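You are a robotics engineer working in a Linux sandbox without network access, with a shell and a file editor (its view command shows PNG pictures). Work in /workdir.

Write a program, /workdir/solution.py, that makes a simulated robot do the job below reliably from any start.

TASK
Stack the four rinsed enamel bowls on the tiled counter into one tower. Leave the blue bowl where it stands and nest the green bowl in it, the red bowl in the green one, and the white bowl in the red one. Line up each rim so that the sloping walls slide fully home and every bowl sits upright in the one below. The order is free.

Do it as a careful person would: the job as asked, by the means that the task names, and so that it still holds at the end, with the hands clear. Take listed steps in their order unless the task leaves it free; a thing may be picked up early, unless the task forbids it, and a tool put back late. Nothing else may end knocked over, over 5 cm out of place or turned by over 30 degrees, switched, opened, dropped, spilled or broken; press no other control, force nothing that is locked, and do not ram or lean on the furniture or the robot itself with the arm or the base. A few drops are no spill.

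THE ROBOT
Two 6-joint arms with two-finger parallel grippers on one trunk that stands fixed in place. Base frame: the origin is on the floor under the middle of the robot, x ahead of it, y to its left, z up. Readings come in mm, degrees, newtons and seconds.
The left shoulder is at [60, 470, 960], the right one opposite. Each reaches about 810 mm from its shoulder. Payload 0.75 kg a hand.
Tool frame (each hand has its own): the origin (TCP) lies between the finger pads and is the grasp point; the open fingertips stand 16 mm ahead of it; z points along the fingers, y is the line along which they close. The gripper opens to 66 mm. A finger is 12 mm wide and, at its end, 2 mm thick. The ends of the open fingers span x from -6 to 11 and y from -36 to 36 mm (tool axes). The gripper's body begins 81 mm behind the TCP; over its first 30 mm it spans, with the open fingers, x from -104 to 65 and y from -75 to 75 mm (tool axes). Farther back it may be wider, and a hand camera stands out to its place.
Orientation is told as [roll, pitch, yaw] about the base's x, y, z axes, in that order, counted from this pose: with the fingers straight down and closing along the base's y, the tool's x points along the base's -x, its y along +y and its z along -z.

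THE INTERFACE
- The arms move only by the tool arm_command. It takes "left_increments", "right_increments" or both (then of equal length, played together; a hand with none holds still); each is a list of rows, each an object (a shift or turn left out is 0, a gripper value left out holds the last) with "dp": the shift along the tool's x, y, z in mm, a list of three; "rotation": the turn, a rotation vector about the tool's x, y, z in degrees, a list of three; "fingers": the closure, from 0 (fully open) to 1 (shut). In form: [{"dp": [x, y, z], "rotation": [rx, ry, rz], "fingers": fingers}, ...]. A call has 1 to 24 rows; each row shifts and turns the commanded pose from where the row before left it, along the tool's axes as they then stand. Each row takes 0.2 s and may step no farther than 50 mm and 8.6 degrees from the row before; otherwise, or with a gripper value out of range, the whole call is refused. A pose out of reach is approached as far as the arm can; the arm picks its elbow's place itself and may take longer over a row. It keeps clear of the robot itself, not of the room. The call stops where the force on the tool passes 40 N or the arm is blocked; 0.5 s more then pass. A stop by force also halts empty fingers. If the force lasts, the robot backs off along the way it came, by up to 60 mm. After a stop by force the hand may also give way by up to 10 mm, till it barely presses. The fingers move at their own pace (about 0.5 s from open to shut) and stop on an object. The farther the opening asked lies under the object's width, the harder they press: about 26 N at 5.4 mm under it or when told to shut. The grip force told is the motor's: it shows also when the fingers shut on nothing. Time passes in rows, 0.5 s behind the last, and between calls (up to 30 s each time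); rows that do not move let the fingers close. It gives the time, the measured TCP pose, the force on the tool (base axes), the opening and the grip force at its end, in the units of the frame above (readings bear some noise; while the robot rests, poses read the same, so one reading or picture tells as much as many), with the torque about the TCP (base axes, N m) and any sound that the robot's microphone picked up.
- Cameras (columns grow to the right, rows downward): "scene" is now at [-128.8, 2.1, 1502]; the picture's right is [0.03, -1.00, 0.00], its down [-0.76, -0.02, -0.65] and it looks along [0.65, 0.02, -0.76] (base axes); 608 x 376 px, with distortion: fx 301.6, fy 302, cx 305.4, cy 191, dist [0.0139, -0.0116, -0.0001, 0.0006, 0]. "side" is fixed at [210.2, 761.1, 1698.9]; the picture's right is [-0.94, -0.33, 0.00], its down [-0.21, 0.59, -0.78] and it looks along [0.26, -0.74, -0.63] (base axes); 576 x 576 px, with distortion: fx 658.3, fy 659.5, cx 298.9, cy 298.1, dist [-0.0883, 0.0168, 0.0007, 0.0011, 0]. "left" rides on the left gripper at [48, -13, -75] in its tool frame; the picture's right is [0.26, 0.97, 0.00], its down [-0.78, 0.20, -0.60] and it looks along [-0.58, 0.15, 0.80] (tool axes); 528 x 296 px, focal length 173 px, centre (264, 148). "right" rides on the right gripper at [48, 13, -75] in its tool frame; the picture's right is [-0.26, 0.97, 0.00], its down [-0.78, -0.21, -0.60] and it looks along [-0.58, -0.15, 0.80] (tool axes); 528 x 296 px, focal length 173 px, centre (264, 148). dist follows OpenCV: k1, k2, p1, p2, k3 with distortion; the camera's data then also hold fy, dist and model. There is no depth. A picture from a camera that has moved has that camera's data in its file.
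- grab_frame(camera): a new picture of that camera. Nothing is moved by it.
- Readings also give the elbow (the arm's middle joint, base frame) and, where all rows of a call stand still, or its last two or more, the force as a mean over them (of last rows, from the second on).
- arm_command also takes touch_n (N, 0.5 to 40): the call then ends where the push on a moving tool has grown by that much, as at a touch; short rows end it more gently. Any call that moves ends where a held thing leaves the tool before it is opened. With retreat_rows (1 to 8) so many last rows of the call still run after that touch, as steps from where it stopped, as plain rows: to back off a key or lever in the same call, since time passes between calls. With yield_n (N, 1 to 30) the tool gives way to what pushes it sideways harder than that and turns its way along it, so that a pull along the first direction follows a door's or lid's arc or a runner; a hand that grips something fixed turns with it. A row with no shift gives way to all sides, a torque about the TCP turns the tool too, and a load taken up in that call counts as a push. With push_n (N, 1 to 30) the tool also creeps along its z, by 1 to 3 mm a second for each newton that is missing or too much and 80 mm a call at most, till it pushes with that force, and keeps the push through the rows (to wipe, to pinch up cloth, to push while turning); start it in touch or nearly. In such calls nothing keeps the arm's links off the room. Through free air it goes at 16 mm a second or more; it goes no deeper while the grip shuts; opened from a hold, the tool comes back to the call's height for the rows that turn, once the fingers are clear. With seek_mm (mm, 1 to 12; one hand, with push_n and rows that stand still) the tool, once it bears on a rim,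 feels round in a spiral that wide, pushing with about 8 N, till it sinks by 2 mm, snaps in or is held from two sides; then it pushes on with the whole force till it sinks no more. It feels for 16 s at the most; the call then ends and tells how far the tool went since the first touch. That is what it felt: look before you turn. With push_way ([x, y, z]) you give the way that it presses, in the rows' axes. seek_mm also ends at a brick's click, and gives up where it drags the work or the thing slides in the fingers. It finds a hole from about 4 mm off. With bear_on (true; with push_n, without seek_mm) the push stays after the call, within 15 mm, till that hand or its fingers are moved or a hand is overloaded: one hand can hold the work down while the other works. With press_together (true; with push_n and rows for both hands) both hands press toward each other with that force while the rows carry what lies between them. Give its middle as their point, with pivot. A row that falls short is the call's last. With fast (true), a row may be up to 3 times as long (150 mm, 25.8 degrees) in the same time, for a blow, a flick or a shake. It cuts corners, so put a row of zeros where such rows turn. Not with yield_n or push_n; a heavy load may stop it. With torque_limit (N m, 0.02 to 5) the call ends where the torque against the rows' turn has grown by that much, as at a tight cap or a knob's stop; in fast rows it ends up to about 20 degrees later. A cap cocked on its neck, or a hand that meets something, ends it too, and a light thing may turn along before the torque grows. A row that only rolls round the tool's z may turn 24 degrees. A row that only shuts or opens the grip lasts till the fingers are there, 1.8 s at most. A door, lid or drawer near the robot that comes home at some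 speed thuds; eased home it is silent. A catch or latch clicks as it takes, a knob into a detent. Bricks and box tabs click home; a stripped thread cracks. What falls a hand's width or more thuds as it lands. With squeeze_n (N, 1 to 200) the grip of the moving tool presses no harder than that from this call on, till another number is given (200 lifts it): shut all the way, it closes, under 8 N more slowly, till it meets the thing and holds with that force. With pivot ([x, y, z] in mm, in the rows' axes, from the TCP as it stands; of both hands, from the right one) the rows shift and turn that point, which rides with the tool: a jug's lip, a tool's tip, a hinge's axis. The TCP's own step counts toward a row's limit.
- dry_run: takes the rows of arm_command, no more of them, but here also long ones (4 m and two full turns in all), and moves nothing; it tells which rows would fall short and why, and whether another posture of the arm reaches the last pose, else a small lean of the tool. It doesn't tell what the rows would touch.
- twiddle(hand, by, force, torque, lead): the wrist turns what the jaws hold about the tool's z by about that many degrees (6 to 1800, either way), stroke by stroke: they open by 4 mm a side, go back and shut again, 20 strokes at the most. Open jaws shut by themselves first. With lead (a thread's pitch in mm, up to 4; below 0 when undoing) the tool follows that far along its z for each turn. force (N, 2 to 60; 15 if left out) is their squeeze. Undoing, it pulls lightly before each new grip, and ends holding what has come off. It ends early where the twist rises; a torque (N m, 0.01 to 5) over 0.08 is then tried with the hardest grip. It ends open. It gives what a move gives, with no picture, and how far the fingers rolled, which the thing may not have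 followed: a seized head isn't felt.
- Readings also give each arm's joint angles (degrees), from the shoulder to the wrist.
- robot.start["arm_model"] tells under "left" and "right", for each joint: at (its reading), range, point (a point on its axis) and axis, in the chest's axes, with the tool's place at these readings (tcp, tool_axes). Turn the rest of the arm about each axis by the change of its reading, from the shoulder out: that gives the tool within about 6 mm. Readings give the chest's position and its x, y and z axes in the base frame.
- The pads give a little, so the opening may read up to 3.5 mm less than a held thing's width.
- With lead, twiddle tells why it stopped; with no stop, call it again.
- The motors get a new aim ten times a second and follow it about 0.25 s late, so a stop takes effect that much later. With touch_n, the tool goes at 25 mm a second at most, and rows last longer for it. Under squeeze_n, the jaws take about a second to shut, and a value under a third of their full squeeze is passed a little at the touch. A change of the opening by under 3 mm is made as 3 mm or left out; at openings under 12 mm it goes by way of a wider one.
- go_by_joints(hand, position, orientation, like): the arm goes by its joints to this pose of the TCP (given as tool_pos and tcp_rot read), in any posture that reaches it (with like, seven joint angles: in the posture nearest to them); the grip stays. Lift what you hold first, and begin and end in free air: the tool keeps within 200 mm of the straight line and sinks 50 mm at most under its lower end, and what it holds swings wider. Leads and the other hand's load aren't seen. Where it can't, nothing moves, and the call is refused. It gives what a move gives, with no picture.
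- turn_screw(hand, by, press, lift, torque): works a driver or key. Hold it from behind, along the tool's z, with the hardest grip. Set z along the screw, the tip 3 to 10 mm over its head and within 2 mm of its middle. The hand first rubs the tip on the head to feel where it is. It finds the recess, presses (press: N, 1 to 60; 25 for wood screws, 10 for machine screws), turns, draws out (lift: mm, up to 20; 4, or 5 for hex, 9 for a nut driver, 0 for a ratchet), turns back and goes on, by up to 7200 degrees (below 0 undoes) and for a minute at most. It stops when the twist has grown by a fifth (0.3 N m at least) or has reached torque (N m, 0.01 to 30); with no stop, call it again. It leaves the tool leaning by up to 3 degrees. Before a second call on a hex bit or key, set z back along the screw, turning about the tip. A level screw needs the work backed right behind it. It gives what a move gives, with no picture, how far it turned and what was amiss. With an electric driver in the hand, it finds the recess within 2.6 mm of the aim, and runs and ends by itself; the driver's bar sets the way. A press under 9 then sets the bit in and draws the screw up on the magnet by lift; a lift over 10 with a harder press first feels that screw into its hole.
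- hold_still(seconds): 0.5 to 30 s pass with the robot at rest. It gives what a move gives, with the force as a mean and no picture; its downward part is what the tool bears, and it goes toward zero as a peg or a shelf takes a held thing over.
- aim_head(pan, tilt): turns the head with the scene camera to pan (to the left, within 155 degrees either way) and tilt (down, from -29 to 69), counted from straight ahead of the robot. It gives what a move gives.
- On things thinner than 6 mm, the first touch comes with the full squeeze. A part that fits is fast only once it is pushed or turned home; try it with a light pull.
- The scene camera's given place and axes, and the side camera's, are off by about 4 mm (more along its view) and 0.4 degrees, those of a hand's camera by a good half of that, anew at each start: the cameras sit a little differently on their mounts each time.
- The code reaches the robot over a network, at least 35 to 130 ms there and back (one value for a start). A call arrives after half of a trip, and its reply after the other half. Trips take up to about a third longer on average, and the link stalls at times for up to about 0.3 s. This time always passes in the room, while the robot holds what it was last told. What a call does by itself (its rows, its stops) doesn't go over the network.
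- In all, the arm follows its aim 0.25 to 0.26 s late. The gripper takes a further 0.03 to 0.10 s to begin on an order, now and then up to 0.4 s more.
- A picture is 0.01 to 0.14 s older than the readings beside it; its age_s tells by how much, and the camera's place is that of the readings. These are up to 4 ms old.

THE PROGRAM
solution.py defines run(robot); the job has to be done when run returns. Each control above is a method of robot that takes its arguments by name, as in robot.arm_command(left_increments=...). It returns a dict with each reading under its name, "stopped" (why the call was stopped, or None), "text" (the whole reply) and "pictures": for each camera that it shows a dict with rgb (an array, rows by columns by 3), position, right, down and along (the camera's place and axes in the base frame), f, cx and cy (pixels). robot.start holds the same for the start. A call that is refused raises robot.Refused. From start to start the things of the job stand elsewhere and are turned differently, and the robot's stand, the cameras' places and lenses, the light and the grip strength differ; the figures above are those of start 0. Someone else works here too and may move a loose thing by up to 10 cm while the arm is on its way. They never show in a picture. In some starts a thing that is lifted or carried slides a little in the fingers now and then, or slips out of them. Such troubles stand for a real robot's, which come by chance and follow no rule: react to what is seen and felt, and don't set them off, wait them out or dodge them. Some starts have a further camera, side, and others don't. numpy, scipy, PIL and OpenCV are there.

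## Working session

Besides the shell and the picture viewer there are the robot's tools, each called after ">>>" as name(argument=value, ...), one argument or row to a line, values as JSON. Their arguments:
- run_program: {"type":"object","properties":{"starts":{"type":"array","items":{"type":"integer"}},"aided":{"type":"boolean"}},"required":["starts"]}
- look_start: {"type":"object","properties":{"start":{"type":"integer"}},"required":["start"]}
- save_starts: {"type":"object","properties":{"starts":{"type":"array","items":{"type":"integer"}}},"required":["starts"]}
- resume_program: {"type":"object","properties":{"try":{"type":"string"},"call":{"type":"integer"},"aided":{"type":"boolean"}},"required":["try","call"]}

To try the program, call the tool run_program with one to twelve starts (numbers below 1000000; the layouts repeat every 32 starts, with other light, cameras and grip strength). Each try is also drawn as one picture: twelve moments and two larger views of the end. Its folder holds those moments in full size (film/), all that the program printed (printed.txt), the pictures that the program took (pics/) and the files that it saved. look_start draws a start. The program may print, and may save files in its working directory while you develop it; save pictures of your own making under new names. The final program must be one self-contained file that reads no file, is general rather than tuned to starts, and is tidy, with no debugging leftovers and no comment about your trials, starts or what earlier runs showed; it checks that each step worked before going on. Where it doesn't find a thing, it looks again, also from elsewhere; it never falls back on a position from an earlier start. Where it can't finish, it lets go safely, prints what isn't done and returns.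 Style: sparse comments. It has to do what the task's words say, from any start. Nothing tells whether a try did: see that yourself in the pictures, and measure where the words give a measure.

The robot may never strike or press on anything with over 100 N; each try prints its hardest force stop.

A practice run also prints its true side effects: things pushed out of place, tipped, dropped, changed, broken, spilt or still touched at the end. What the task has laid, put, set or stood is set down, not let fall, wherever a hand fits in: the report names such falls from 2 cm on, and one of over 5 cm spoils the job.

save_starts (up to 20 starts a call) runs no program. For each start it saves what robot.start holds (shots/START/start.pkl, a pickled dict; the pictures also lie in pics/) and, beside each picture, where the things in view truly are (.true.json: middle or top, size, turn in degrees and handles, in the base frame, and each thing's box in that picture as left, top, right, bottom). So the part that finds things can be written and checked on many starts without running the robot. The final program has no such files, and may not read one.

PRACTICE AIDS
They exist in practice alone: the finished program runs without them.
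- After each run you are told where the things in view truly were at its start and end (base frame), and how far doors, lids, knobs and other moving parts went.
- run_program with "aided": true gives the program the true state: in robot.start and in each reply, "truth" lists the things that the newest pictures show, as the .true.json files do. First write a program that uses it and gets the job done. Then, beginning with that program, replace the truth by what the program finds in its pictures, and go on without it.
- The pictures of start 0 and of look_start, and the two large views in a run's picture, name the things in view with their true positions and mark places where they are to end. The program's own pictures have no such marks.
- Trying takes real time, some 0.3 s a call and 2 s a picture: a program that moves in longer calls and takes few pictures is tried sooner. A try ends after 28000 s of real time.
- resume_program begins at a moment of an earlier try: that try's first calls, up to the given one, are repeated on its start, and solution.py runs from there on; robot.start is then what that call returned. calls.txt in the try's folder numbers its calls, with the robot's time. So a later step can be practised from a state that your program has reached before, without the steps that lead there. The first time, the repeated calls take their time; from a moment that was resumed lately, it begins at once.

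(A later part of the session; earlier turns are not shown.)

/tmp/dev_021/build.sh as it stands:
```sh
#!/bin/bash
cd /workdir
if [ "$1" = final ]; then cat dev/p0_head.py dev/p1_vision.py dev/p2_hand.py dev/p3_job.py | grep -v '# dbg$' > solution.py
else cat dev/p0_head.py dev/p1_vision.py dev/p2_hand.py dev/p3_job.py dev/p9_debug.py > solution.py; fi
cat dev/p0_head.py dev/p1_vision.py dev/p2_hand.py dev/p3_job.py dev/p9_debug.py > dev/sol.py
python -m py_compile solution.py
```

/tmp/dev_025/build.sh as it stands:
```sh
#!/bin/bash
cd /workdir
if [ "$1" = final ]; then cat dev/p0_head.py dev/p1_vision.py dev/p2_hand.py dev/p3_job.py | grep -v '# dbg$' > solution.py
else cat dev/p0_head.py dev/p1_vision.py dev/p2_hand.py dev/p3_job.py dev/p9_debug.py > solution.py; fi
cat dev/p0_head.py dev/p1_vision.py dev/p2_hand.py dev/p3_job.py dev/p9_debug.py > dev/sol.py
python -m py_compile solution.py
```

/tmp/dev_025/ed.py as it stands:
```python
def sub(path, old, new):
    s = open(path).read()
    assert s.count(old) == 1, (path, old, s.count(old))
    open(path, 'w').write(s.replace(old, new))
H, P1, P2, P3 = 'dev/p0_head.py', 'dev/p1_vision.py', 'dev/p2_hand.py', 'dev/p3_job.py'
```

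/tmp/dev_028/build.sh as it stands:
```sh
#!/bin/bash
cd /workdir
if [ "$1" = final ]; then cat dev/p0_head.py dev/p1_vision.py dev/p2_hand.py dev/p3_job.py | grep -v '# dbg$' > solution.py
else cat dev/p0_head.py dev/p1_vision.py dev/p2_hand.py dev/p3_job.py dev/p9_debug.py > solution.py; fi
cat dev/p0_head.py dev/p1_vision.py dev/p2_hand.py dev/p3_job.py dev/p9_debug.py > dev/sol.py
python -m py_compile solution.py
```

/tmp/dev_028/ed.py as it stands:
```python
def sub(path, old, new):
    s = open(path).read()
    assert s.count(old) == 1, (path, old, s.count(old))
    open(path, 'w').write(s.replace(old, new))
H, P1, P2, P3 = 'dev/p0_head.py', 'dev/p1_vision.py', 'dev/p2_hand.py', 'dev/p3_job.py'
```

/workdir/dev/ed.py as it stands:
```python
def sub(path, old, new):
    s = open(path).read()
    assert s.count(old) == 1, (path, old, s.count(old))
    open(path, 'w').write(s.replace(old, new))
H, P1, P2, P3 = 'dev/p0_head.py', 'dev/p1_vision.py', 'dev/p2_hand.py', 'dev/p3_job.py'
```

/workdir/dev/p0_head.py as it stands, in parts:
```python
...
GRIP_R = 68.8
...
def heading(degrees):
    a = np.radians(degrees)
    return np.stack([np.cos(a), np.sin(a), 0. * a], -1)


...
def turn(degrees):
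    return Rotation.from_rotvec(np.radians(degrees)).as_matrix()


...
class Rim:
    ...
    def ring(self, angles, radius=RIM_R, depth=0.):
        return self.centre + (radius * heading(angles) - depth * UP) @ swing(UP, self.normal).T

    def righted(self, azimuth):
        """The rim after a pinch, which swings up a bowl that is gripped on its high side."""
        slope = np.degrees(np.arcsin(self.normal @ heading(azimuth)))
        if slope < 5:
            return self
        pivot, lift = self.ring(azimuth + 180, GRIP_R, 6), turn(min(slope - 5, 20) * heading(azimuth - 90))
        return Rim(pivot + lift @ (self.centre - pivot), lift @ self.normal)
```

>>> run_program(
  starts=[32,36,34,37,40,41],
  aided=true,
)

```text
start 32: the program ran to its end; ended at 296 s after 208 calls; force stops 0; side effects: none; picture: runs/029_start32/film.png
truly, at the start (base frame, mm): enamel bowl middle [559.0, -184.0, 951.0], turned 112.0 degrees; enamel bowl top [505.0, 12.0, 924.0], turned -97.0 degrees; enamel bowl middle [559.0, 261.0, 951.0], turned -165.0 degrees; enamel bowl top [560.0, -186.0, 924.0], turned 112.0 degrees; enamel bowl middle [591.0, -481.0, 951.0], turned -54.0 degrees; enamel bowl top [561.0, 262.0, 924.0], turned -165.0 degrees; enamel bowl middle [505.0, 10.0, 951.0], turned -97.0 degrees; stove oven dial middle [390.0, 657.0, 833.0], turned to 0.0 degrees (shut 0.0, open 260.0)
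truly, at the end (base frame, mm): enamel bowl middle [505.0, 17.0, 966.0], turned 137.0 degrees; enamel bowl top [507.0, 15.0, 924.0], turned -103.0 degrees; enamel bowl middle [505.0, 17.0, 981.0], turned 137.0 degrees; enamel bowl top [507.0, 15.0, 939.0], turned 137.0 degrees; enamel bowl middle [509.0, 14.0, 997.0], turned -23.0 degrees; enamel bowl top [507.0, 15.0, 954.0], turned 137.0 degrees; pink dish cloth middle [387.0, -734.0, 921.0], its own corners [[283.0, -636.0, 921.0], [287.0, -833.0, 921.0], [486.0, -829.0, 921.0], [481.0, -632.0, 921.0]], 100% lying open; stove oven dial middle [390.0, 657.0, 833.0], turned to 0.0 degrees (shut 0.0, open 260.0)
truly, parts that move: stove oven dial turns from 0 (shut) to 260 (open) degrees: 0 at the start, 0 to 0 on the way, 0 at the end; stove front right knob turns from 0 (shut) to 160 (open) degrees: 0 at the start, 0 to 0 on the way, 0 at the end; left hot plate heat dial turns from 210 (shut) to 0 (open) degrees: 210 at the start, 210 to 210 on the way, 210 at the end; blender speed dial turns from 0 (shut) to 110 (open) degrees: 0 at the start, 0 to 0 on the way, 0 at the end; right hot plate heat dial turns from 210 (shut) to 0 (open) degrees: 210 at the start, 210 to 210 on the way, 210 at the end; dish cabinet right drawer slides from 0 (shut) to 312 (open) mm: 0 at the start, 0 to 0 on the way, 0 at the end; dish cabinet left drawer slides from 0 (shut) to 312 (open) mm: 0 at the start, 0 to 0 on the way, 0 at the end
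Setback: stopped in row 9 (right hand): the held thing left the tool; the commanded pose is now the measured one.
Setback: stopped in row 5 (left hand): the held thing left the tool; the commanded pose is now the measured one.
Setback: stopped in row 7 (right hand): the held thing left the tool; the commanded pose is now the measured one.
All four bowls are nested.

start 36: the program ran to its end; ended at 309 s after 217 calls; force stops 0; side effects: enamel bowl was pushed out of place; picture: runs/029_start36/film.png
truly, at the start (base frame, mm): enamel bowl middle [499.0, -215.0, 951.0], turned 78.0 degrees; enamel bowl top [532.0, 0.0, 924.0], turned -86.0 degrees; enamel bowl middle [589.0, 256.0, 951.0], turned 125.0 degrees; enamel bowl top [499.0, -217.0, 924.0], turned 78.0 degrees; enamel bowl middle [541.0, -481.0, 951.0], turned -118.0 degrees; enamel bowl top [590.0, 254.0, 924.0], turned 125.0 degrees; stove oven dial middle [340.0, 658.0, 833.0], turned to 0.0 degrees (shut 0.0, open 260.0); enamel bowl middle [532.0, -2.0, 951.0], turned -86.0 degrees
truly, at the end (base frame, mm): enamel bowl middle [595.0, -28.0, 966.0], turned 41.0 degrees; enamel bowl top [594.0, -30.0, 924.0], turned -119.0 degrees; enamel bowl middle [594.0, -27.0, 981.0], turned 81.0 degrees; enamel bowl top [594.0, -30.0, 939.0], turned 41.0 degrees; enamel bowl middle [594.0, -32.0, 998.0], turned -79.0 degrees; enamel bowl top [594.0, -30.0, 954.0], turned 81.0 degrees; pink dish cloth middle [337.0, -734.0, 921.0], its own corners [[233.0, -636.0, 921.0], [237.0, -833.0, 921.0], [436.0, -829.0, 921.0], [431.0, -632.0, 921.0]], 100% lying open; stove oven dial middle [340.0, 658.0, 833.0], turned to 0.0 degrees (shut 0.0, open 260.0)
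truly, parts that move: stove oven dial turns from 0 (shut) to 260 (open) degrees: 0 at the start, 0 to 0 on the way, 0 at the end; stove front right knob turns from 0 (shut) to 160 (open) degrees: 0 at the start, 0 to 0 on the way, 0 at the end; left hot plate heat dial turns from 210 (shut) to 0 (open) degrees: 210 at the start, 210 to 210 on the way, 210 at the end; blender speed dial turns from 0 (shut) to 110 (open) degrees: 0 at the start, 0 to 0 on the way, 0 at the end; right hot plate heat dial turns from 210 (shut) to 0 (open) degrees: 210 at the start, 210 to 210 on the way, 210 at the end; dish cabinet right drawer slides from 0 (shut) to 312 (open) mm: 0 at the start, 0 to 0 on the way, 0 at the end; dish cabinet left drawer slides from 0 (shut) to 312 (open) mm: 0 at the start, 0 to 0 on the way, 0 at the end
Setback: stopped in row 2 (right hand): the held thing left the tool; the commanded pose is now the measured one.
Setback: no firm grip on the green bowl.
Setback: no firm grip on the green bowl.
All four bowls are nested.

start 34: the program ran to its end; ended at 249 s after 183 calls; force stops 0; side effects: none; picture: runs/029_start34/film.png
truly, at the start (base frame, mm): enamel bowl middle [543.0, -241.0, 951.0], turned 128.0 degrees; enamel bowl top [617.0, 25.0, 924.0], turned -6.0 degrees; enamel bowl middle [508.0, 230.0, 951.0], turned -153.0 degrees; enamel bowl top [544.0, -243.0, 924.0], turned 128.0 degrees; enamel bowl middle [529.0, -478.0, 951.0], turned 11.0 degrees; enamel bowl top [510.0, 231.0, 924.0], turned -153.0 degrees; pink dish cloth middle [387.0, -734.0, 921.0], its own corners [[283.0, -636.0, 921.0], [287.0, -833.0, 921.0], [486.0, -829.0, 921.0], [481.0, -632.0, 921.0]], 100% lying open; enamel bowl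 middle [619.0, 25.0, 951.0], turned -6.0 degrees
truly, at the end (base frame, mm): enamel bowl middle [609.0, 22.0, 966.0], turned 147.0 degrees; enamel bowl top [611.0, 21.0, 924.0], turned -13.0 degrees; enamel bowl middle [608.0, 20.0, 981.0], turned -173.0 degrees; enamel bowl top [611.0, 21.0, 939.0], turned 147.0 degrees; enamel bowl middle [612.0, 23.0, 996.0], turned 67.0 degrees; enamel bowl top [611.0, 21.0, 954.0], turned -173.0 degrees; pink dish cloth middle [387.0, -734.0, 921.0], its own corners [[283.0, -636.0, 921.0], [287.0, -833.0, 921.0], [486.0, -829.0, 921.0], [481.0, -632.0, 921.0]], 100% lying open; stove oven dial middle [390.0, 658.0, 833.0], turned to 0.0 degrees (shut 0.0, open 260.0); stove front right knob middle [390.0, 814.0, 833.0], turned to 0.0 degrees (shut 0.0, open 160.0)
truly, parts that move: stove oven dial turns from 0 (shut) to 260 (open) degrees: 0 at the start, 0 to 0 on the way, 0 at the end; stove front right knob turns from 0 (shut) to 160 (open) degrees: 0 at the start, 0 to 0 on the way, 0 at the end; right hot plate heat dial turns from 210 (shut) to 0 (open) degrees: 210 at the start, 210 to 210 on the way, 210 at the end; left hot plate heat dial turns from 210 (shut) to 0 (open) degrees: 210 at the start, 210 to 210 on the way, 210 at the end; dish cabinet right drawer slides from 0 (shut) to 312 (open) mm: 0 at the start, 0 to 0 on the way, 0 at the end; blender speed dial turns from 0 (shut) to 110 (open) degrees: 0 at the start, 0 to 0 on the way, 0 at the end; dish cabinet left drawer slides from 0 (shut) to 312 (open) mm: 0 at the start, 0 to 0 on the way, 0 at the end
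Setback: stopped in row 2 (left hand): the held thing left the tool; the commanded pose is now the measured one.
Setback: stopped in row 1 (left hand): the held thing left the tool; the commanded pose is now the measured one.
All four bowls are nested.

start 37: the program ran to its end; ended at 226 s after 180 calls; force stops 0; side effects: none; picture: runs/029_start37/film.png
truly, at the start (base frame, mm): enamel bowl middle [523.0, -218.0, 951.0], turned -180.0 degrees; enamel bowl top [606.0, 30.0, 924.0], turned -83.0 degrees; enamel bowl middle [674.0, 258.0, 951.0], turned 2.0 degrees; enamel bowl top [525.0, -218.0, 924.0], turned -180.0 degrees; enamel bowl middle [543.0, -451.0, 951.0], turned -44.0 degrees; enamel bowl top [672.0, 258.0, 924.0], turned 2.0 degrees; enamel bowl middle [606.0, 28.0, 951.0], turned -83.0 degrees
truly, at the end (base frame, mm): enamel bowl middle [567.0, 56.0, 966.0], turned -161.0 degrees; enamel bowl top [569.0, 57.0, 924.0], turned -81.0 degrees; enamel bowl middle [571.0, 57.0, 981.0], turned -1.0 degrees; enamel bowl top [569.0, 57.0, 939.0], turned -161.0 degrees; enamel bowl middle [572.0, 57.0, 997.0], turned -1.0 degrees; enamel bowl top [569.0, 57.0, 954.0], turned -1.0 degrees; pink dish cloth middle [387.0, -734.0, 921.0], its own corners [[283.0, -636.0, 921.0], [287.0, -833.0, 921.0], [486.0, -829.0, 921.0], [481.0, -632.0, 921.0]], 100% lying open; stove oven dial middle [390.0, 658.0, 833.0], turned to 0.0 degrees (shut 0.0, open 260.0); stove front right knob middle [390.0, 814.0, 833.0], turned to 0.0 degrees (shut 0.0, open 160.0)
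truly, parts that move: stove oven dial turns from 0 (shut) to 260 (open) degrees: 0 at the start, 0 to 0 on the way, 0 at the end; stove front right knob turns from 0 (shut) to 160 (open) degrees: 0 at the start, 0 to 0 on the way, 0 at the end; right hot plate heat dial turns from 210 (shut) to 0 (open) degrees: 210 at the start, 210 to 210 on the way, 210 at the end; left hot plate heat dial turns from 210 (shut) to 0 (open) degrees: 210 at the start, 210 to 210 on the way, 210 at the end; dish cabinet right drawer slides from 0 (shut) to 312 (open) mm: 0 at the start, 0 to 0 on the way, 0 at the end; blender speed dial turns from 0 (shut) to 110 (open) degrees: 0 at the start, 0 to 0 on the way, 0 at the end; dish cabinet left drawer slides from 0 (shut) to 312 (open) mm: 0 at the start, 0 to 0 on the way, 0 at the end
All four bowls are nested.

start 40: the program ran to its end; ended at 213 s after 157 calls; force stops 0; side effects: none; picture: runs/029_start40/film.png
truly, at the start (base frame, mm): enamel bowl middle [593.0, -211.0, 951.0], turned -81.0 degrees; enamel bowl top [492.0, 28.0, 924.0], turned 2.0 degrees; enamel bowl middle [559.0, 233.0, 951.0], turned 104.0 degrees; enamel bowl top [593.0, -209.0, 924.0], turned -81.0 degrees; enamel bowl middle [631.0, -451.0, 951.0], turned 100.0 degrees; enamel bowl top [560.0, 231.0, 924.0], turned 104.0 degrees; pink dish cloth middle [387.0, -734.0, 921.0], its own corners [[283.0, -636.0, 921.0], [287.0, -833.0, 921.0], [486.0, -829.0, 921.0], [481.0, -632.0, 921.0]], 100% lying open; enamel bowl middle [494.0, 28.0, 951.0], turned 2.0 degrees
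truly, at the end (base frame, mm): enamel bowl middle [491.0, 28.0, 966.0], turned -75.0 degrees; enamel bowl top [490.0, 30.0, 924.0], turned 5.0 degrees; enamel bowl middle [490.0, 32.0, 981.0], turned 85.0 degrees; enamel bowl top [490.0, 30.0, 939.0], turned -75.0 degrees; enamel bowl middle [489.0, 32.0, 996.0], turned 125.0 degrees; enamel bowl top [490.0, 30.0, 954.0], turned 85.0 degrees; pink dish cloth middle [387.0, -734.0, 921.0], its own corners [[283.0, -636.0, 921.0], [287.0, -833.0, 921.0], [486.0, -829.0, 921.0], [481.0, -632.0, 921.0]], 100% lying open; stove oven dial middle [390.0, 658.0, 833.0], turned to 0.0 degrees (shut 0.0, open 260.0); stove front right knob middle [390.0, 814.0, 833.0], turned to 0.0 degrees (shut 0.0, open 160.0)
truly, parts that move: stove oven dial turns from 0 (shut) to 260 (open) degrees: 0 at the start, 0 to 0 on the way, 0 at the end; stove front right knob turns from 0 (shut) to 160 (open) degrees: 0 at the start, 0 to 0 on the way, 0 at the end; left hot plate heat dial turns from 210 (shut) to 0 (open) degrees: 210 at the start, 210 to 210 on the way, 210 at the end; blender speed dial turns from 0 (shut) to 110 (open) degrees: 0 at the start, 0 to 0 on the way, 0 at the end; right hot plate heat dial turns from 210 (shut) to 0 (open) degrees: 210 at the start, 210 to 210 on the way, 210 at the end; dish cabinet left drawer slides from 0 (shut) to 312 (open) mm: 0 at the start, 0 to 0 on the way, 0 at the end; dish cabinet right drawer slides from 0 (shut) to 312 (open) mm: 0 at the start, 0 to 0 on the way, 0 at the end
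Setback: stopped in row 1 (left hand): the held thing left the tool; the commanded pose is now the measured one.
Setback: no firm grip on the red bowl.
All four bowls are nested.

start 41: the program ran to its end; ended at 199 s after 150 calls; force stops 0; side effects: none; picture: runs/029_start41/film.png
truly, at the start (base frame, mm): enamel bowl middle [454.0, -244.0, 951.0], turned 52.0 degrees; enamel bowl top [560.0, -40.0, 924.0], turned -80.0 degrees; enamel bowl middle [461.0, 225.0, 951.0], turned 59.0 degrees; enamel bowl top [453.0, -246.0, 924.0], turned 52.0 degrees; enamel bowl middle [512.0, -478.0, 951.0], turned -25.0 degrees; enamel bowl top [460.0, 223.0, 924.0], turned 59.0 degrees; stove oven dial middle [340.0, 657.0, 833.0], turned to 0.0 degrees (shut 0.0, open 260.0); enamel bowl middle [560.0, -42.0, 951.0], turned -80.0 degrees
truly, at the end (base frame, mm): enamel bowl middle [567.0, -40.0, 966.0], turned 88.0 degrees; enamel bowl top [567.0, -42.0, 924.0], turned -72.0 degrees; enamel bowl middle [569.0, -42.0, 981.0], turned 8.0 degrees; enamel bowl top [567.0, -42.0, 939.0], turned 88.0 degrees; enamel bowl middle [569.0, -39.0, 998.0], turned 48.0 degrees; enamel bowl top [567.0, -42.0, 954.0], turned 8.0 degrees; pink dish cloth middle [337.0, -734.0, 921.0], its own corners [[233.0, -636.0, 921.0], [237.0, -833.0, 921.0], [436.0, -829.0, 921.0], [431.0, -632.0, 921.0]], 100% lying open; stove oven dial middle [340.0, 657.0, 833.0], turned to 0.0 degrees (shut 0.0, open 260.0); stove front right knob middle [341.0, 814.0, 833.0], turned to 0.0 degrees (shut 0.0, open 160.0)
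truly, parts that move: stove oven dial turns from 0 (shut) to 260 (open) degrees: 0 at the start, 0 to 0 on the way, 0 at the end; stove front right knob turns from 0 (shut) to 160 (open) degrees: 0 at the start, 0 to 0 on the way, 0 at the end; left hot plate heat dial turns from 210 (shut) to 0 (open) degrees: 210 at the start, 210 to 210 on the way, 210 at the end; right hot plate heat dial turns from 210 (shut) to 0 (open) degrees: 210 at the start, 210 to 210 on the way, 210 at the end; blender speed dial turns from 0 (shut) to 110 (open) degrees: 0 at the start, 0 to 0 on the way, 0 at the end; dish cabinet right drawer slides from 0 (shut) to 312 (open) mm: 0 at the start, 0 to 0 on the way, 0 at the end; dish cabinet left drawer slides from 0 (shut) to 312 (open) mm: 0 at the start, 0 to 0 on the way, 0 at the end
All four bowls are nested.
```

```bash
cd /workdir && sed -n '17,95p' runs/029_start36/notes.txt | grep -v survey | cut -c1-230
```

```text
 29.8   look 8 green vs guess [  8.6  -0.  -25.1] n [-0.9 19.5] sup 50 tipdepth 11.5 gap 8.7 | vs true [-0.9 22.3  1.5] tilt 21 yaw 4.0
 29.8 tower check 0.00
 31.9 STOP [ 522.   -60.7 1080. ] 0.0 18.9 [-8.0, -10.3, -6.6]
 31.9 TROUBLE stopped in row 2 (right hand): the held thing left the tool; the commanded pose is now the measured one
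 44.3   look 11 green vs guess [-5.9 -6.8 14. ] n [ 8.9 30.6] sup 61 tipdepth -13.8 gap 65.7 | vs true [ 1.7 26.9 -3.6] tilt 36 yaw 14.0
 46.3   look 12 green vs guess [ 5.9 19.9 10.3] n [ 6.6 30.3] sup 33 tipdepth 11.1 gap 65.7 | vs true [ 2.1 28.1 -7.2] tilt 36 yaw 14.0
 46.3 GAUGE green 12 rise 10.3 tilt 32.7 [ 6.6 30.3] TRUE (533,0,981 t0 y33) (528,-18,1013 t36 y14)
 50.9 reseat costs [[30, 23, 14], [35, 40, 46]]
 50.9 RESEAT right 50
 55.2   look 13 green vs guess [ 6.4 11.   0.6] n [ 5.8 32.5] sup 63 tipdepth -15.5 gap 65.7 | vs true [ 4.7 24.6 -6. ] tilt 36 yaw 14.0
 58.6   look 14 green vs guess [4.9 0.4 4.3] n [ 7.6 31. ] sup 36 tipdepth -9.0 gap 39.9 | vs true [ 9.9 28.6  1.8] tilt 36 yaw 14.0
 61.1   look 15 green vs guess [-2.2  0.8 -0.2] n [ 7.3 30.8] sup 48 tipdepth 21.2 gap 39.5 | vs true [ 7.7 28.4  1.6] tilt 35 yaw 14.0
 65.8 no settle [-17.1 -28.1  -0.2] d 567 J [ -49.2   76.7 -107.2]
 68.8   look 16 green vs guess [ 7.8  2.8 -0.4] n [ 7.  30.3] sup 41 tipdepth -12.2 gap 39.9 | vs true [11.6 28.2  1.2] tilt 34 yaw 11.0
 70.9   look 17 green vs guess [-1.6  2.  -0.8] n [ 6.7 30.3] sup 47 tipdepth 20.3 gap 39.5 | vs true [ 8.9 30.2  0.5] tilt 34 yaw 12.0
 75.8 no settle [-18.7 -29.1  -2.5] d 567 J [ -49.5   75.  -106.5]
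 77.6 TROUBLE no firm grip on the green bowl
 86.4   look 19 green vs guess [-6.8 -6.3 14. ] n [ 6.9 30.1] sup 53 tipdepth -10.1 gap 65.7 | vs true [ 0.7 26.2 -3.5] tilt 34 yaw 13.0
 88.3   look 20 green vs guess [ 3.4 18.8 14.6] n [ 6.7 30.4] sup 43 tipdepth 6.9 gap 65.7 | vs true [-0.1 26.6 -2.9] tilt 34 yaw 13.0
 88.3 GAUGE green 20 rise 14.6 tilt 32.9 [ 6.7 30.4] TRUE (539,6,981 t0 y37) (537,-10,1013 t34 y13)
 92.7 reseat costs [[44, 36, 29], [22, 26, 31]]
 92.7 RESEAT left 35
 96.7   look 21 green vs guess [ 4.5  4.2 -5.2] n [10.2 32.4] sup 81 tipdepth -90.6 gap 66.1 | vs true [ 0.6 16.3 -7.6] tilt 34 yaw 13.0
101.1   look 22 green vs guess [-2.5 -4.2  4.5] n [ 4.9 29. ] sup 75 tipdepth -44.9 gap 39.9 | vs true [ 4.5 16.2 -6. ] tilt 34 yaw 13.0
103.0   look 23 green vs guess [-2.7 -2.5  0.7] n [ 5.1 28.4] sup 67 tipdepth -1.8 gap 39.9 | vs true [ 1.9 13.8 -5.3] tilt 34 yaw 13.0
105.0 grip green az -42 miss [ 0.  -0.7 -0.7] d 563 J [ -9.5  67.  -71.1]
110.9 pinch gap 9.9
115.2   look 24 green vs guess [15.8  6.3  0.5] n [-1.3 30.6] sup 82 tipdepth -45.0 gap 39.9 | vs true [ 2.1 17.9 -4.8] tilt 35 yaw 28.0
117.3   look 25 green vs guess [-9.9  3.5  7.5] n [-3.9 41.1] sup 71 tipdepth -9.3 gap 39.9 | vs true [ -4.2  19.5 -10.3] tilt 50 yaw 14.0
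123.6 grip green az -54 miss [-0.5  1.3  0.8] d 472 J [-10.9  17.5 -71. ]
124.8 pinch gap 0.0
127.7 TROUBLE no firm grip on the green bowl
136.6   look 27 green vs guess [ 0.7  8.4 10.4] n [10.2 11.2] sup 62 tipdepth -47.2 gap 65.7 | vs true [ 1.1 14.9  0.9] tilt 15 yaw 6.0
136.6 GAUGE green 27 rise 10.4 tilt 15.4 [10.2 11.2] TRUE (578,-46,981 t0 y6) (573,-51,1005 t15 y6)
140.8 reseat costs [[31, 17, 11], [78, 64, 44]]
140.8 RESEAT right 50
145.0   look 28 green vs guess [ 7.8 11.8 -2.9] n [ 7.1 14.8] sup 59 tipdepth -51.6 gap 65.7 | vs true [ 5.2 12.2 -1.5] tilt 15 yaw 6.0
148.1   look 29 green vs guess [ 1.7 -3.3 -0.8] n [10.7 10.5] sup 60 tipdepth -47.8 gap 39.9 | vs true [ 4.2 13.9  2.1] tilt 15 yaw 6.0
150.3   look 30 green vs guess [-1.2  1.1 -0.2] n [10.4 10.1] sup 66 tipdepth -0.2 gap 39.9 | vs true [ 3.  15.   1.8] tilt 15 yaw 6.0
151.6 grip green az 90 miss [1.4 1.9 0.1] d 556 J [ -30.8   55.3 -124.7]
152.8 pinch gap 3.0
154.5   look 31 green vs guess [-2.5  2.9 -3.7] n [-1.6  1.3] sup 49 tipdepth 12.8 gap 3.0 | vs true [-2.9 14.1  3.6] tilt 3 yaw 5.0
156.1   stage 45 lag [  1.5   3.9 -10.3] off [ 1.2  3.9 34. ] [13.3, 15.1, 1.9] d 538 J [ -41.3   48.2 -109.7]
157.3   stage 18 lag [1.6 2.3 1. ] off [ 0.6 -1.6 19.5] [7.3, 7.2, 3.1] d 531 J [ -44.6   47.5 -107.1]
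160.8   stage 2 lag [ 4.8  1.5 10.8] off [ 2.7 -0.7  1.3] [1.8, -2.3, 2.5] d 523 J [ -48.1   43.6 -102.7]
160.8   look 32 green vs guess [-1.5 -1.2  1.7] n [-1.4 -0.2] sup 52 tipdepth 12.2 gap 3.0 | vs true [-4.7 14.   2.3] tilt 2 yaw 5.0
160.8 SEAT green az 86 [ 1.3 -2.   2.9] tilt 1.5 [-1.4 -0.2] give [-1.2 -1.1] lag [ 4.8  1.5 10.8] [1.8, -2.3, 2.5] TRUE (579,-51,981 t0 y5) (579,-52,998 t2 y5)
173.9   look 34 green vs guess [-3.3 -1.6  2.4] n [-1.   0.7] sup 86 tipdepth -70.2 gap 66.1 | vs true [-4.   9.4  0.8] tilt 2 yaw 5.0
173.9 GAUGE green 34 rise 2.4 tilt 1.2 [-1.   0.7] TRUE (579,-51,981 t0 y5) (578,-52,997 t2 y5)
179.2 plans ['1000.0', '8.0'] 118 1.2
179.2 PLAN red left lean 35 dist 539 relay [442.  90. 981.] front 380.0
186.3   look 36 red vs guess [-2.9  3.9 -2.4] n [-0.5 -1.9] sup 75 tipdepth -50.0 gap 39.9 | vs true [-3.2 -2.3 -2.4] tilt 0 yaw 5.0
188.3   look 37 red vs guess [0.1 0.3 1.1] n [-0.3  0.7] sup 76 tipdepth 6.9 gap 39.9 | vs true [-3.6 -4.2  0.6] tilt 0 yaw 5.0
189.5 grip red az -69 miss [ 3.2  1.  -0.8] d 454 J [ -27.7   40.9 -115.1]
190.8 pinch gap 3.4
191.8   look 38 red vs guess [ 8.2  1.9 -1.4] n [ 3.5 -3.2] sup 42 tipdepth 15.2 gap 3.0 | vs true [-2.4 -4.9  0.7] tilt 5 yaw 14.0
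```

```bash
cd /workdir && grep -v -E 'survey|stage|tower check' runs/029_start37/notes.txt | cut -c1-210 | head -60
```

```text
  9.1 plans ['11.5', '1000.0'] 26 6.4
  9.1 PLAN green right lean 35 dist 563 relay [ 484. -100.  981.] front 438.0
 14.1   look 1 green vs guess [-13.   -4.1  -4.4] n [0.8 2.1] sup 70 tipdepth -57.0 gap 40.0 | vs true [-1.2 -0.5 -4.4] tilt 0 yaw 20.0
 16.1   look 2 green vs guess [ 0.2 -1.6  0.5] n [-0. -1.] sup 76 tipdepth 8.6 gap 40.0 | vs true [-0.1  0.6 -1.5] tilt 0 yaw 20.0
 17.2 grip green az 74 miss [-0.3  3.3  0.7] d 418 J [ -27.6   39.6 -113.6]
 18.4 pinch gap 5.3
 23.8   look 3 green vs guess [-0.   8.6 -0.3] n [-0.2  0.2] sup 86 tipdepth -52.7 gap 40.3 | vs true [-1.1  2.  -2.9] tilt 0 yaw 23.0
 25.8   look 4 green vs guess [ 0.5 -1.2  0.6] n [-0.1 -0.7] sup 76 tipdepth 5.8 gap 40.3 | vs true [-0.8  1.  -2. ] tilt 0 yaw 23.0
 27.0 grip green az 88 miss [ 1.5  3.  -0.7] d 425 J [  -9.8   33.3 -143.3]
 28.1 pinch gap 3.8
 29.3   look 5 green vs guess [8.3 1.7 3.4] n [1.  1.4] sup 38 tipdepth 19.4 gap 3.7 | vs true [-4.5 -1.5  1.3] tilt 2 yaw 11.0
 32.0   look 7 green vs guess [ 0.2  0.4 -1.4] n [-1.   0.8] sup 42 tipdepth 18.7 gap 3.7 | vs true [-4.1 -3.  -0.2] tilt 1 yaw 10.0
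 35.9 set down lag [ 0.8  0.4 11.2] 1.1959446464227312
 43.5 plans ['11.1', '1.5'] 2 -1.0
 43.5 PLAN green left lean 48 dist 700 relay None front 438.0
 47.6   look 10 blue vs guess [ -7.5 -11.6  -3.1] n [-0.6 -0.4] sup 75 tipdepth -63.6 gap 66.0 | vs true [-4.3 -6.6 -3.1] tilt 0 yaw 37.0
 50.9   look 11 green vs guess [-13.9  -8.6   1.7] n [0.5 0.9] sup 75 tipdepth -56.0 gap 40.0 | vs true [-4.6 -5.2  1.7] tilt 0 yaw 9.0
 52.9   look 12 green vs guess [-0.2  0.3  0.8] n [ 0.4 -0.2] sup 61 tipdepth 7.8 gap 40.0 | vs true [-4.2 -3.7  1. ] tilt 0 yaw 9.0
 54.1 grip green az -111 miss [ 1.2  0.6 -1.2] d 532 J [ -32.    32.9 -120. ]
 55.2 pinch gap 3.6
 56.4   look 13 green vs guess [-1.2 -0.  -1.3] n [-0.8 -1. ] sup 51 tipdepth 15.6 gap 3.5 | vs true [-4.6 -4.9  1.5] tilt 2 yaw 8.0
 57.7   look 15 green vs guess [ 0.8 -0.3 -0.7] n [ 0.9 -1.1] sup 53 tipdepth 14.8 gap 3.5 | vs true [-3.6 -5.9  1.1] tilt 3 yaw 10.0
 59.1   look 16 green vs guess [ 0.4 -1.2 -0.9] n [-0.2  0.5] sup 55 tipdepth 13.4 gap 3.5 | vs true [-3.  -6.5  0.1] tilt 1 yaw 11.0
 59.1 SLIPTEST green row 1 from [ 484.2  -84.8 1066.1] az -108 tower [608.9  35.2 981. ] front 438.0
 62.3   look 17 green vs guess [ 16.2  -8.4 -22.1] n [-2.6 -6.3] sup 49 tipdepth 2.7 gap 6.6 | vs true [  9.3 -18.1  -9.5] tilt 10 yaw 37.0
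 68.9   look 19 green vs guess [-3.9  6.  14.2] n [-1.4  9. ] sup 45 tipdepth 1.7 gap 3.0 | vs true [ 3.8 -5.7 -6.6] tilt 4 yaw 38.0
 68.9 SEAT green az -86 [-6.7  5.5  2. ] tilt 9.2 [-1.4  9. ] give [0.5 0.1] lag [-0.9  0.9 -1.2] [-4.0, 2.6, 1.9] TRUE (588,37,981 t0 y39) (587,35,1002 t4 y38)
 81.8   look 21 green vs guess [-5.  -0.9 -0.4] n [-0.1  1.3] sup 79 tipdepth -68.1 gap 65.9 | vs true [-5.  -5.7 -4. ] tilt 1 yaw 1.0
 81.8 GAUGE green 21 rise -0.4 tilt 1.3 [-0.1  1.3] TRUE (583,45,981 t0 y1) (582,46,997 t1 y1)
 86.8 plans ['1000.0', '0.8'] 2 -1.0
 86.8 PLAN red left lean 46 dist 675 relay None front 438.0
 90.6   look 23 green vs guess [-12.7 -12.4  -2.3] n [-1.   1.7] sup 77 tipdepth -71.1 gap 65.9 | vs true [-4.  -5.4 -3.3] tilt 1 yaw 1.0
 94.3   look 24 red vs guess [-13.4  -8.4  -4.7] n [ 1.2 -1.2] sup 67 tipdepth -52.3 gap 39.8 | vs true [-3.3 -2.3 -4.7] tilt 0 yaw 2.0
 96.3   look 25 red vs guess [-0.8 -0.1 -1.3] n [-0.9 -0. ] sup 55 tipdepth 4.7 gap 39.8 | vs true [-2.7 -3.7 -4.2] tilt 0 yaw 2.0
 97.6 grip red az -64 miss [2.2 0.5 1.1] d 498 J [ -40.9   39.8 -100.4]
 98.8 pinch gap 7.2
103.9   look 26 red vs guess [ 3.8 -1.2  5. ] n [-1.   0.2] sup 69 tipdepth -43.6 gap 40.2 | vs true [-2.  -1.8  0.4] tilt 0 yaw 3.0
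105.6   look 27 red vs guess [ 0.9  0.6 -0.4] n [-0.1  0.6] sup 63 tipdepth 2.2 gap 40.2 | vs true [-2.1 -1.1 -0.6] tilt 0 yaw 3.0
106.7 grip red az -80 miss [-0.2 -1.  -1.2] d 492 J [ -25.9   26.3 -127.1]
107.8 pinch gap 3.4
108.8   look 28 red vs guess [-0.7 -3.4 -0.1] n [0.2 0.1] sup 47 tipdepth 15.5 gap 3.2 | vs true [-0.1 -1.9 -1.1] tilt 1 yaw 0.0
110.4   look 30 red vs guess [-0.6  0.3 -0.3] n [ 2.2 -0.5] sup 47 tipdepth 16.0 gap 3.2 | vs true [ 0.4 -3.2 -0.9] tilt 2 yaw 0.0
112.1   look 31 red vs guess [ 0.7 -0.3  0.5] n [ 2.4 -0.2] sup 48 tipdepth 16.3 gap 3.2 | vs true [ 0.8 -3.2 -1.3] tilt 3 yaw 0.0
112.1 SLIPTEST red row 0 from [ 643.6  233.8 1070.7] az -80 tower [590.8  52.7 996. ] front 438.0
114.8   look 32 red vs guess [ 10.6  -6.  -18.1] n [-0.4 -7.5] sup 45 tipdepth 9.2 gap 6.1 | vs true [  3.1 -15.1  -8.1] tilt 10 yaw 38.0
121.7   look 34 red vs guess [-4.6  4.8  8.8] n [-5.5  6.2] sup 42 tipdepth 7.0 gap 3.0 | vs true [-1.1 -5.4 -8.2] tilt 6 yaw 38.0
121.7 SEAT red az -86 [-4.9  5.3  4.4] tilt 8.3 [-5.5  6.2] give [-0.5  0.5] lag [2.  0.4 5.7] [3.5, -3.0, 6.3] TRUE (572,48,986 t8 y37) (571,50,1001 t8 y38) (570,54,1019 t6 y38)
133.8   look 36 red vs guess [-1.7 -2.8 -1. ] n [ 0.5 -0.2] sup 85 tipdepth -67.9 gap 65.9 | vs true [-5.8 -4.1 -5.6] tilt 0 yaw 38.0
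133.8 GAUGE red 36 rise -1.0 tilt 0.5 [ 0.5 -0.2] TRUE (574,51,981 t0 y38) (574,51,996 t0 y38) (574,51,1011 t0 y38)
138.7 plans ['12.0', '1000.0'] 26 9.3
138.7 PLAN white right lean 35 dist 569 relay [484. -90. 981.] front 438.0
142.8   look 38 white vs guess [-12.2  -1.9  -3.2] n [0.9 0. ] sup 60 tipdepth -55.7 gap 39.6 | vs true [-1.8  2.1 -3.2] tilt 0 yaw 36.0
144.8   look 39 white vs guess [1.4 1.9 0.8] n [1.1 0.8] sup 64 tipdepth 11.7 gap 39.6 | vs true [ 0.6  4.1 -2. ] tilt 0 yaw 36.0
144.8 grip white az 57 miss [-1.7 -0.8  1.1] d 375 J [ -15.5   32.3 -132.5]
146.4 pinch gap 6.2
151.8   look 40 white vs guess [11.4 -1.9 -1. ] n [-0.6 -0.9] sup 87 tipdepth -53.9 gap 40.2 | vs true [ 0.9  3.  -1.4] tilt 0 yaw 28.0
153.8   look 41 white vs guess [ 0.3 -0.6 -0.1] n [-0.7 -0.1] sup 74 tipdepth 7.1 gap 40.2 | vs true [ 0.5  1.3 -2.8] tilt 0 yaw 28.0
154.9 grip white az 33 miss [-0.   3.2  0.1] d 394 J [-36.2  48.7 -88.5]
156.1 pinch gap 3.1
157.3   look 42 white vs guess [ 1.8  5.  -1.3] n [0.9 1.5] sup 42 tipdepth 12.6 gap 3.0 | vs true [ 1.2  1.8 -4.3] tilt 2 yaw 31.0
```

```bash
cd /workdir && python - <<'EOF'
import sys; sys.path.insert(0,'dev')
from ed import *
sub(H, """        if slope < 5:
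            return self
        pivot, lift = self.ring(azimuth + 180, GRIP_R, 6), turn(min(slope - 5, 20) * heading(azimuth - 90))
""", """        if slope < 2:
            return self
        pivot, lift = self.ring(azimuth + 180, GRIP_R, 6), turn(min(slope - 2, 30) * heading(azimuth - 90))
""")
EOF
dev/build.sh; for r in runs/029_*; do echo "== $r"; grep -E "GAUGE|RESEAT|pinch gap|no settle|TROUBLE" $r/notes.txt | cut -c1-150 | awk '/GAUGE/{g=1} g' | head -40; done | grep -E -A3 "==|RESEAT" | grep -v '^--' | cut -c1-170
```

```text
== runs/029_start32
 41.4 GAUGE green 9 rise 12.4 tilt 26.9 [-9.1 24.3] TRUE (504,16,981 t0 y22) (509,1,1010 t30 y15)
 45.6 RESEAT right 35
 57.9 pinch gap 3.2
 86.4 GAUGE green 17 rise 0.6 tilt 1.3 [-0.3 -1.2] TRUE (502,18,981 t0 y18) (503,18,996 t0 y18)
103.9 pinch gap 4.3
158.3 RESEAT left 43
170.7 pinch gap 3.2
191.5 GAUGE red 40 rise 3.8 tilt 1.2 [-0.7 -0.9] TRUE (501,11,981 t0 y12) (500,11,996 t0 y12) (501,11,1012 t1 y12)
209.8 pinch gap 4.9
258.1 RESEAT right 43
270.5 pinch gap 3.5
291.6 GAUGE white 61 rise 0.1 tilt 0.9 [-0.8 -0.5] TRUE (506,15,981 t0 y17) (507,15,996 t0 y17) (507,15,1011 t0 y17) (507,15,1027 t1 y17)
== runs/029_start34
 81.1 GAUGE green 19 rise 13.4 tilt 22.6 [ -9.  -20.1] TRUE (618,24,981 t0 y34) (623,34,1011 t24 y32)
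 85.4 RESEAT left 50
 98.2 pinch gap 8.7
107.8 pinch gap 3.1
129.1 GAUGE green 28 rise 0.7 tilt 1.9 [-0.6  1.8] TRUE (616,18,981 t0 y27) (615,18,996 t0 y27)
== runs/029_start36
 46.3 GAUGE green 12 rise 10.3 tilt 32.7 [ 6.6 30.3] TRUE (533,0,981 t0 y33) (528,-18,1013 t36 y14)
 50.9 RESEAT right 50
 65.8 no settle [-17.1 -28.1  -0.2] d 567 J [ -49.2   76.7 -107.2]
 75.8 no settle [-18.7 -29.1  -2.5] d 567 J [ -49.5   75.  -106.5]
 77.6 TROUBLE no firm grip on the green bowl
 92.7 RESEAT left 35
110.9 pinch gap 9.9
124.8 pinch gap 0.0
127.7 TROUBLE no firm grip on the green bowl
140.8 RESEAT right 50
152.8 pinch gap 3.0
173.9 GAUGE green 34 rise 2.4 tilt 1.2 [-1.   0.7] TRUE (579,-51,981 t0 y5) (578,-52,997 t2 y5)
190.8 pinch gap 3.4
== runs/029_start37
 81.8 GAUGE green 21 rise -0.4 tilt 1.3 [-0.1  1.3] TRUE (583,45,981 t0 y1) (582,46,997 t1 y1)
 98.8 pinch gap 7.2
107.8 pinch gap 3.4
== runs/029_start40
 65.8 GAUGE green 15 rise 1.1 tilt 0.4 [-0.1 -0.4] TRUE (495,29,981 t0 y15) (495,29,997 t1 y15)
 82.8 pinch gap 7.0
 91.5 pinch gap 3.4
115.1 RESEAT left 35
129.1 pinch gap 5.2
141.9 pinch gap 5.2
144.7 TROUBLE no firm grip on the red bowl
== runs/029_start41
 56.5 GAUGE green 14 rise 1.5 tilt 1.4 [-1. -1.] TRUE (561,-39,981 t0 y7) (562,-38,996 t1 y7)
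 74.5 pinch gap 6.2
 83.3 pinch gap 7.9
```

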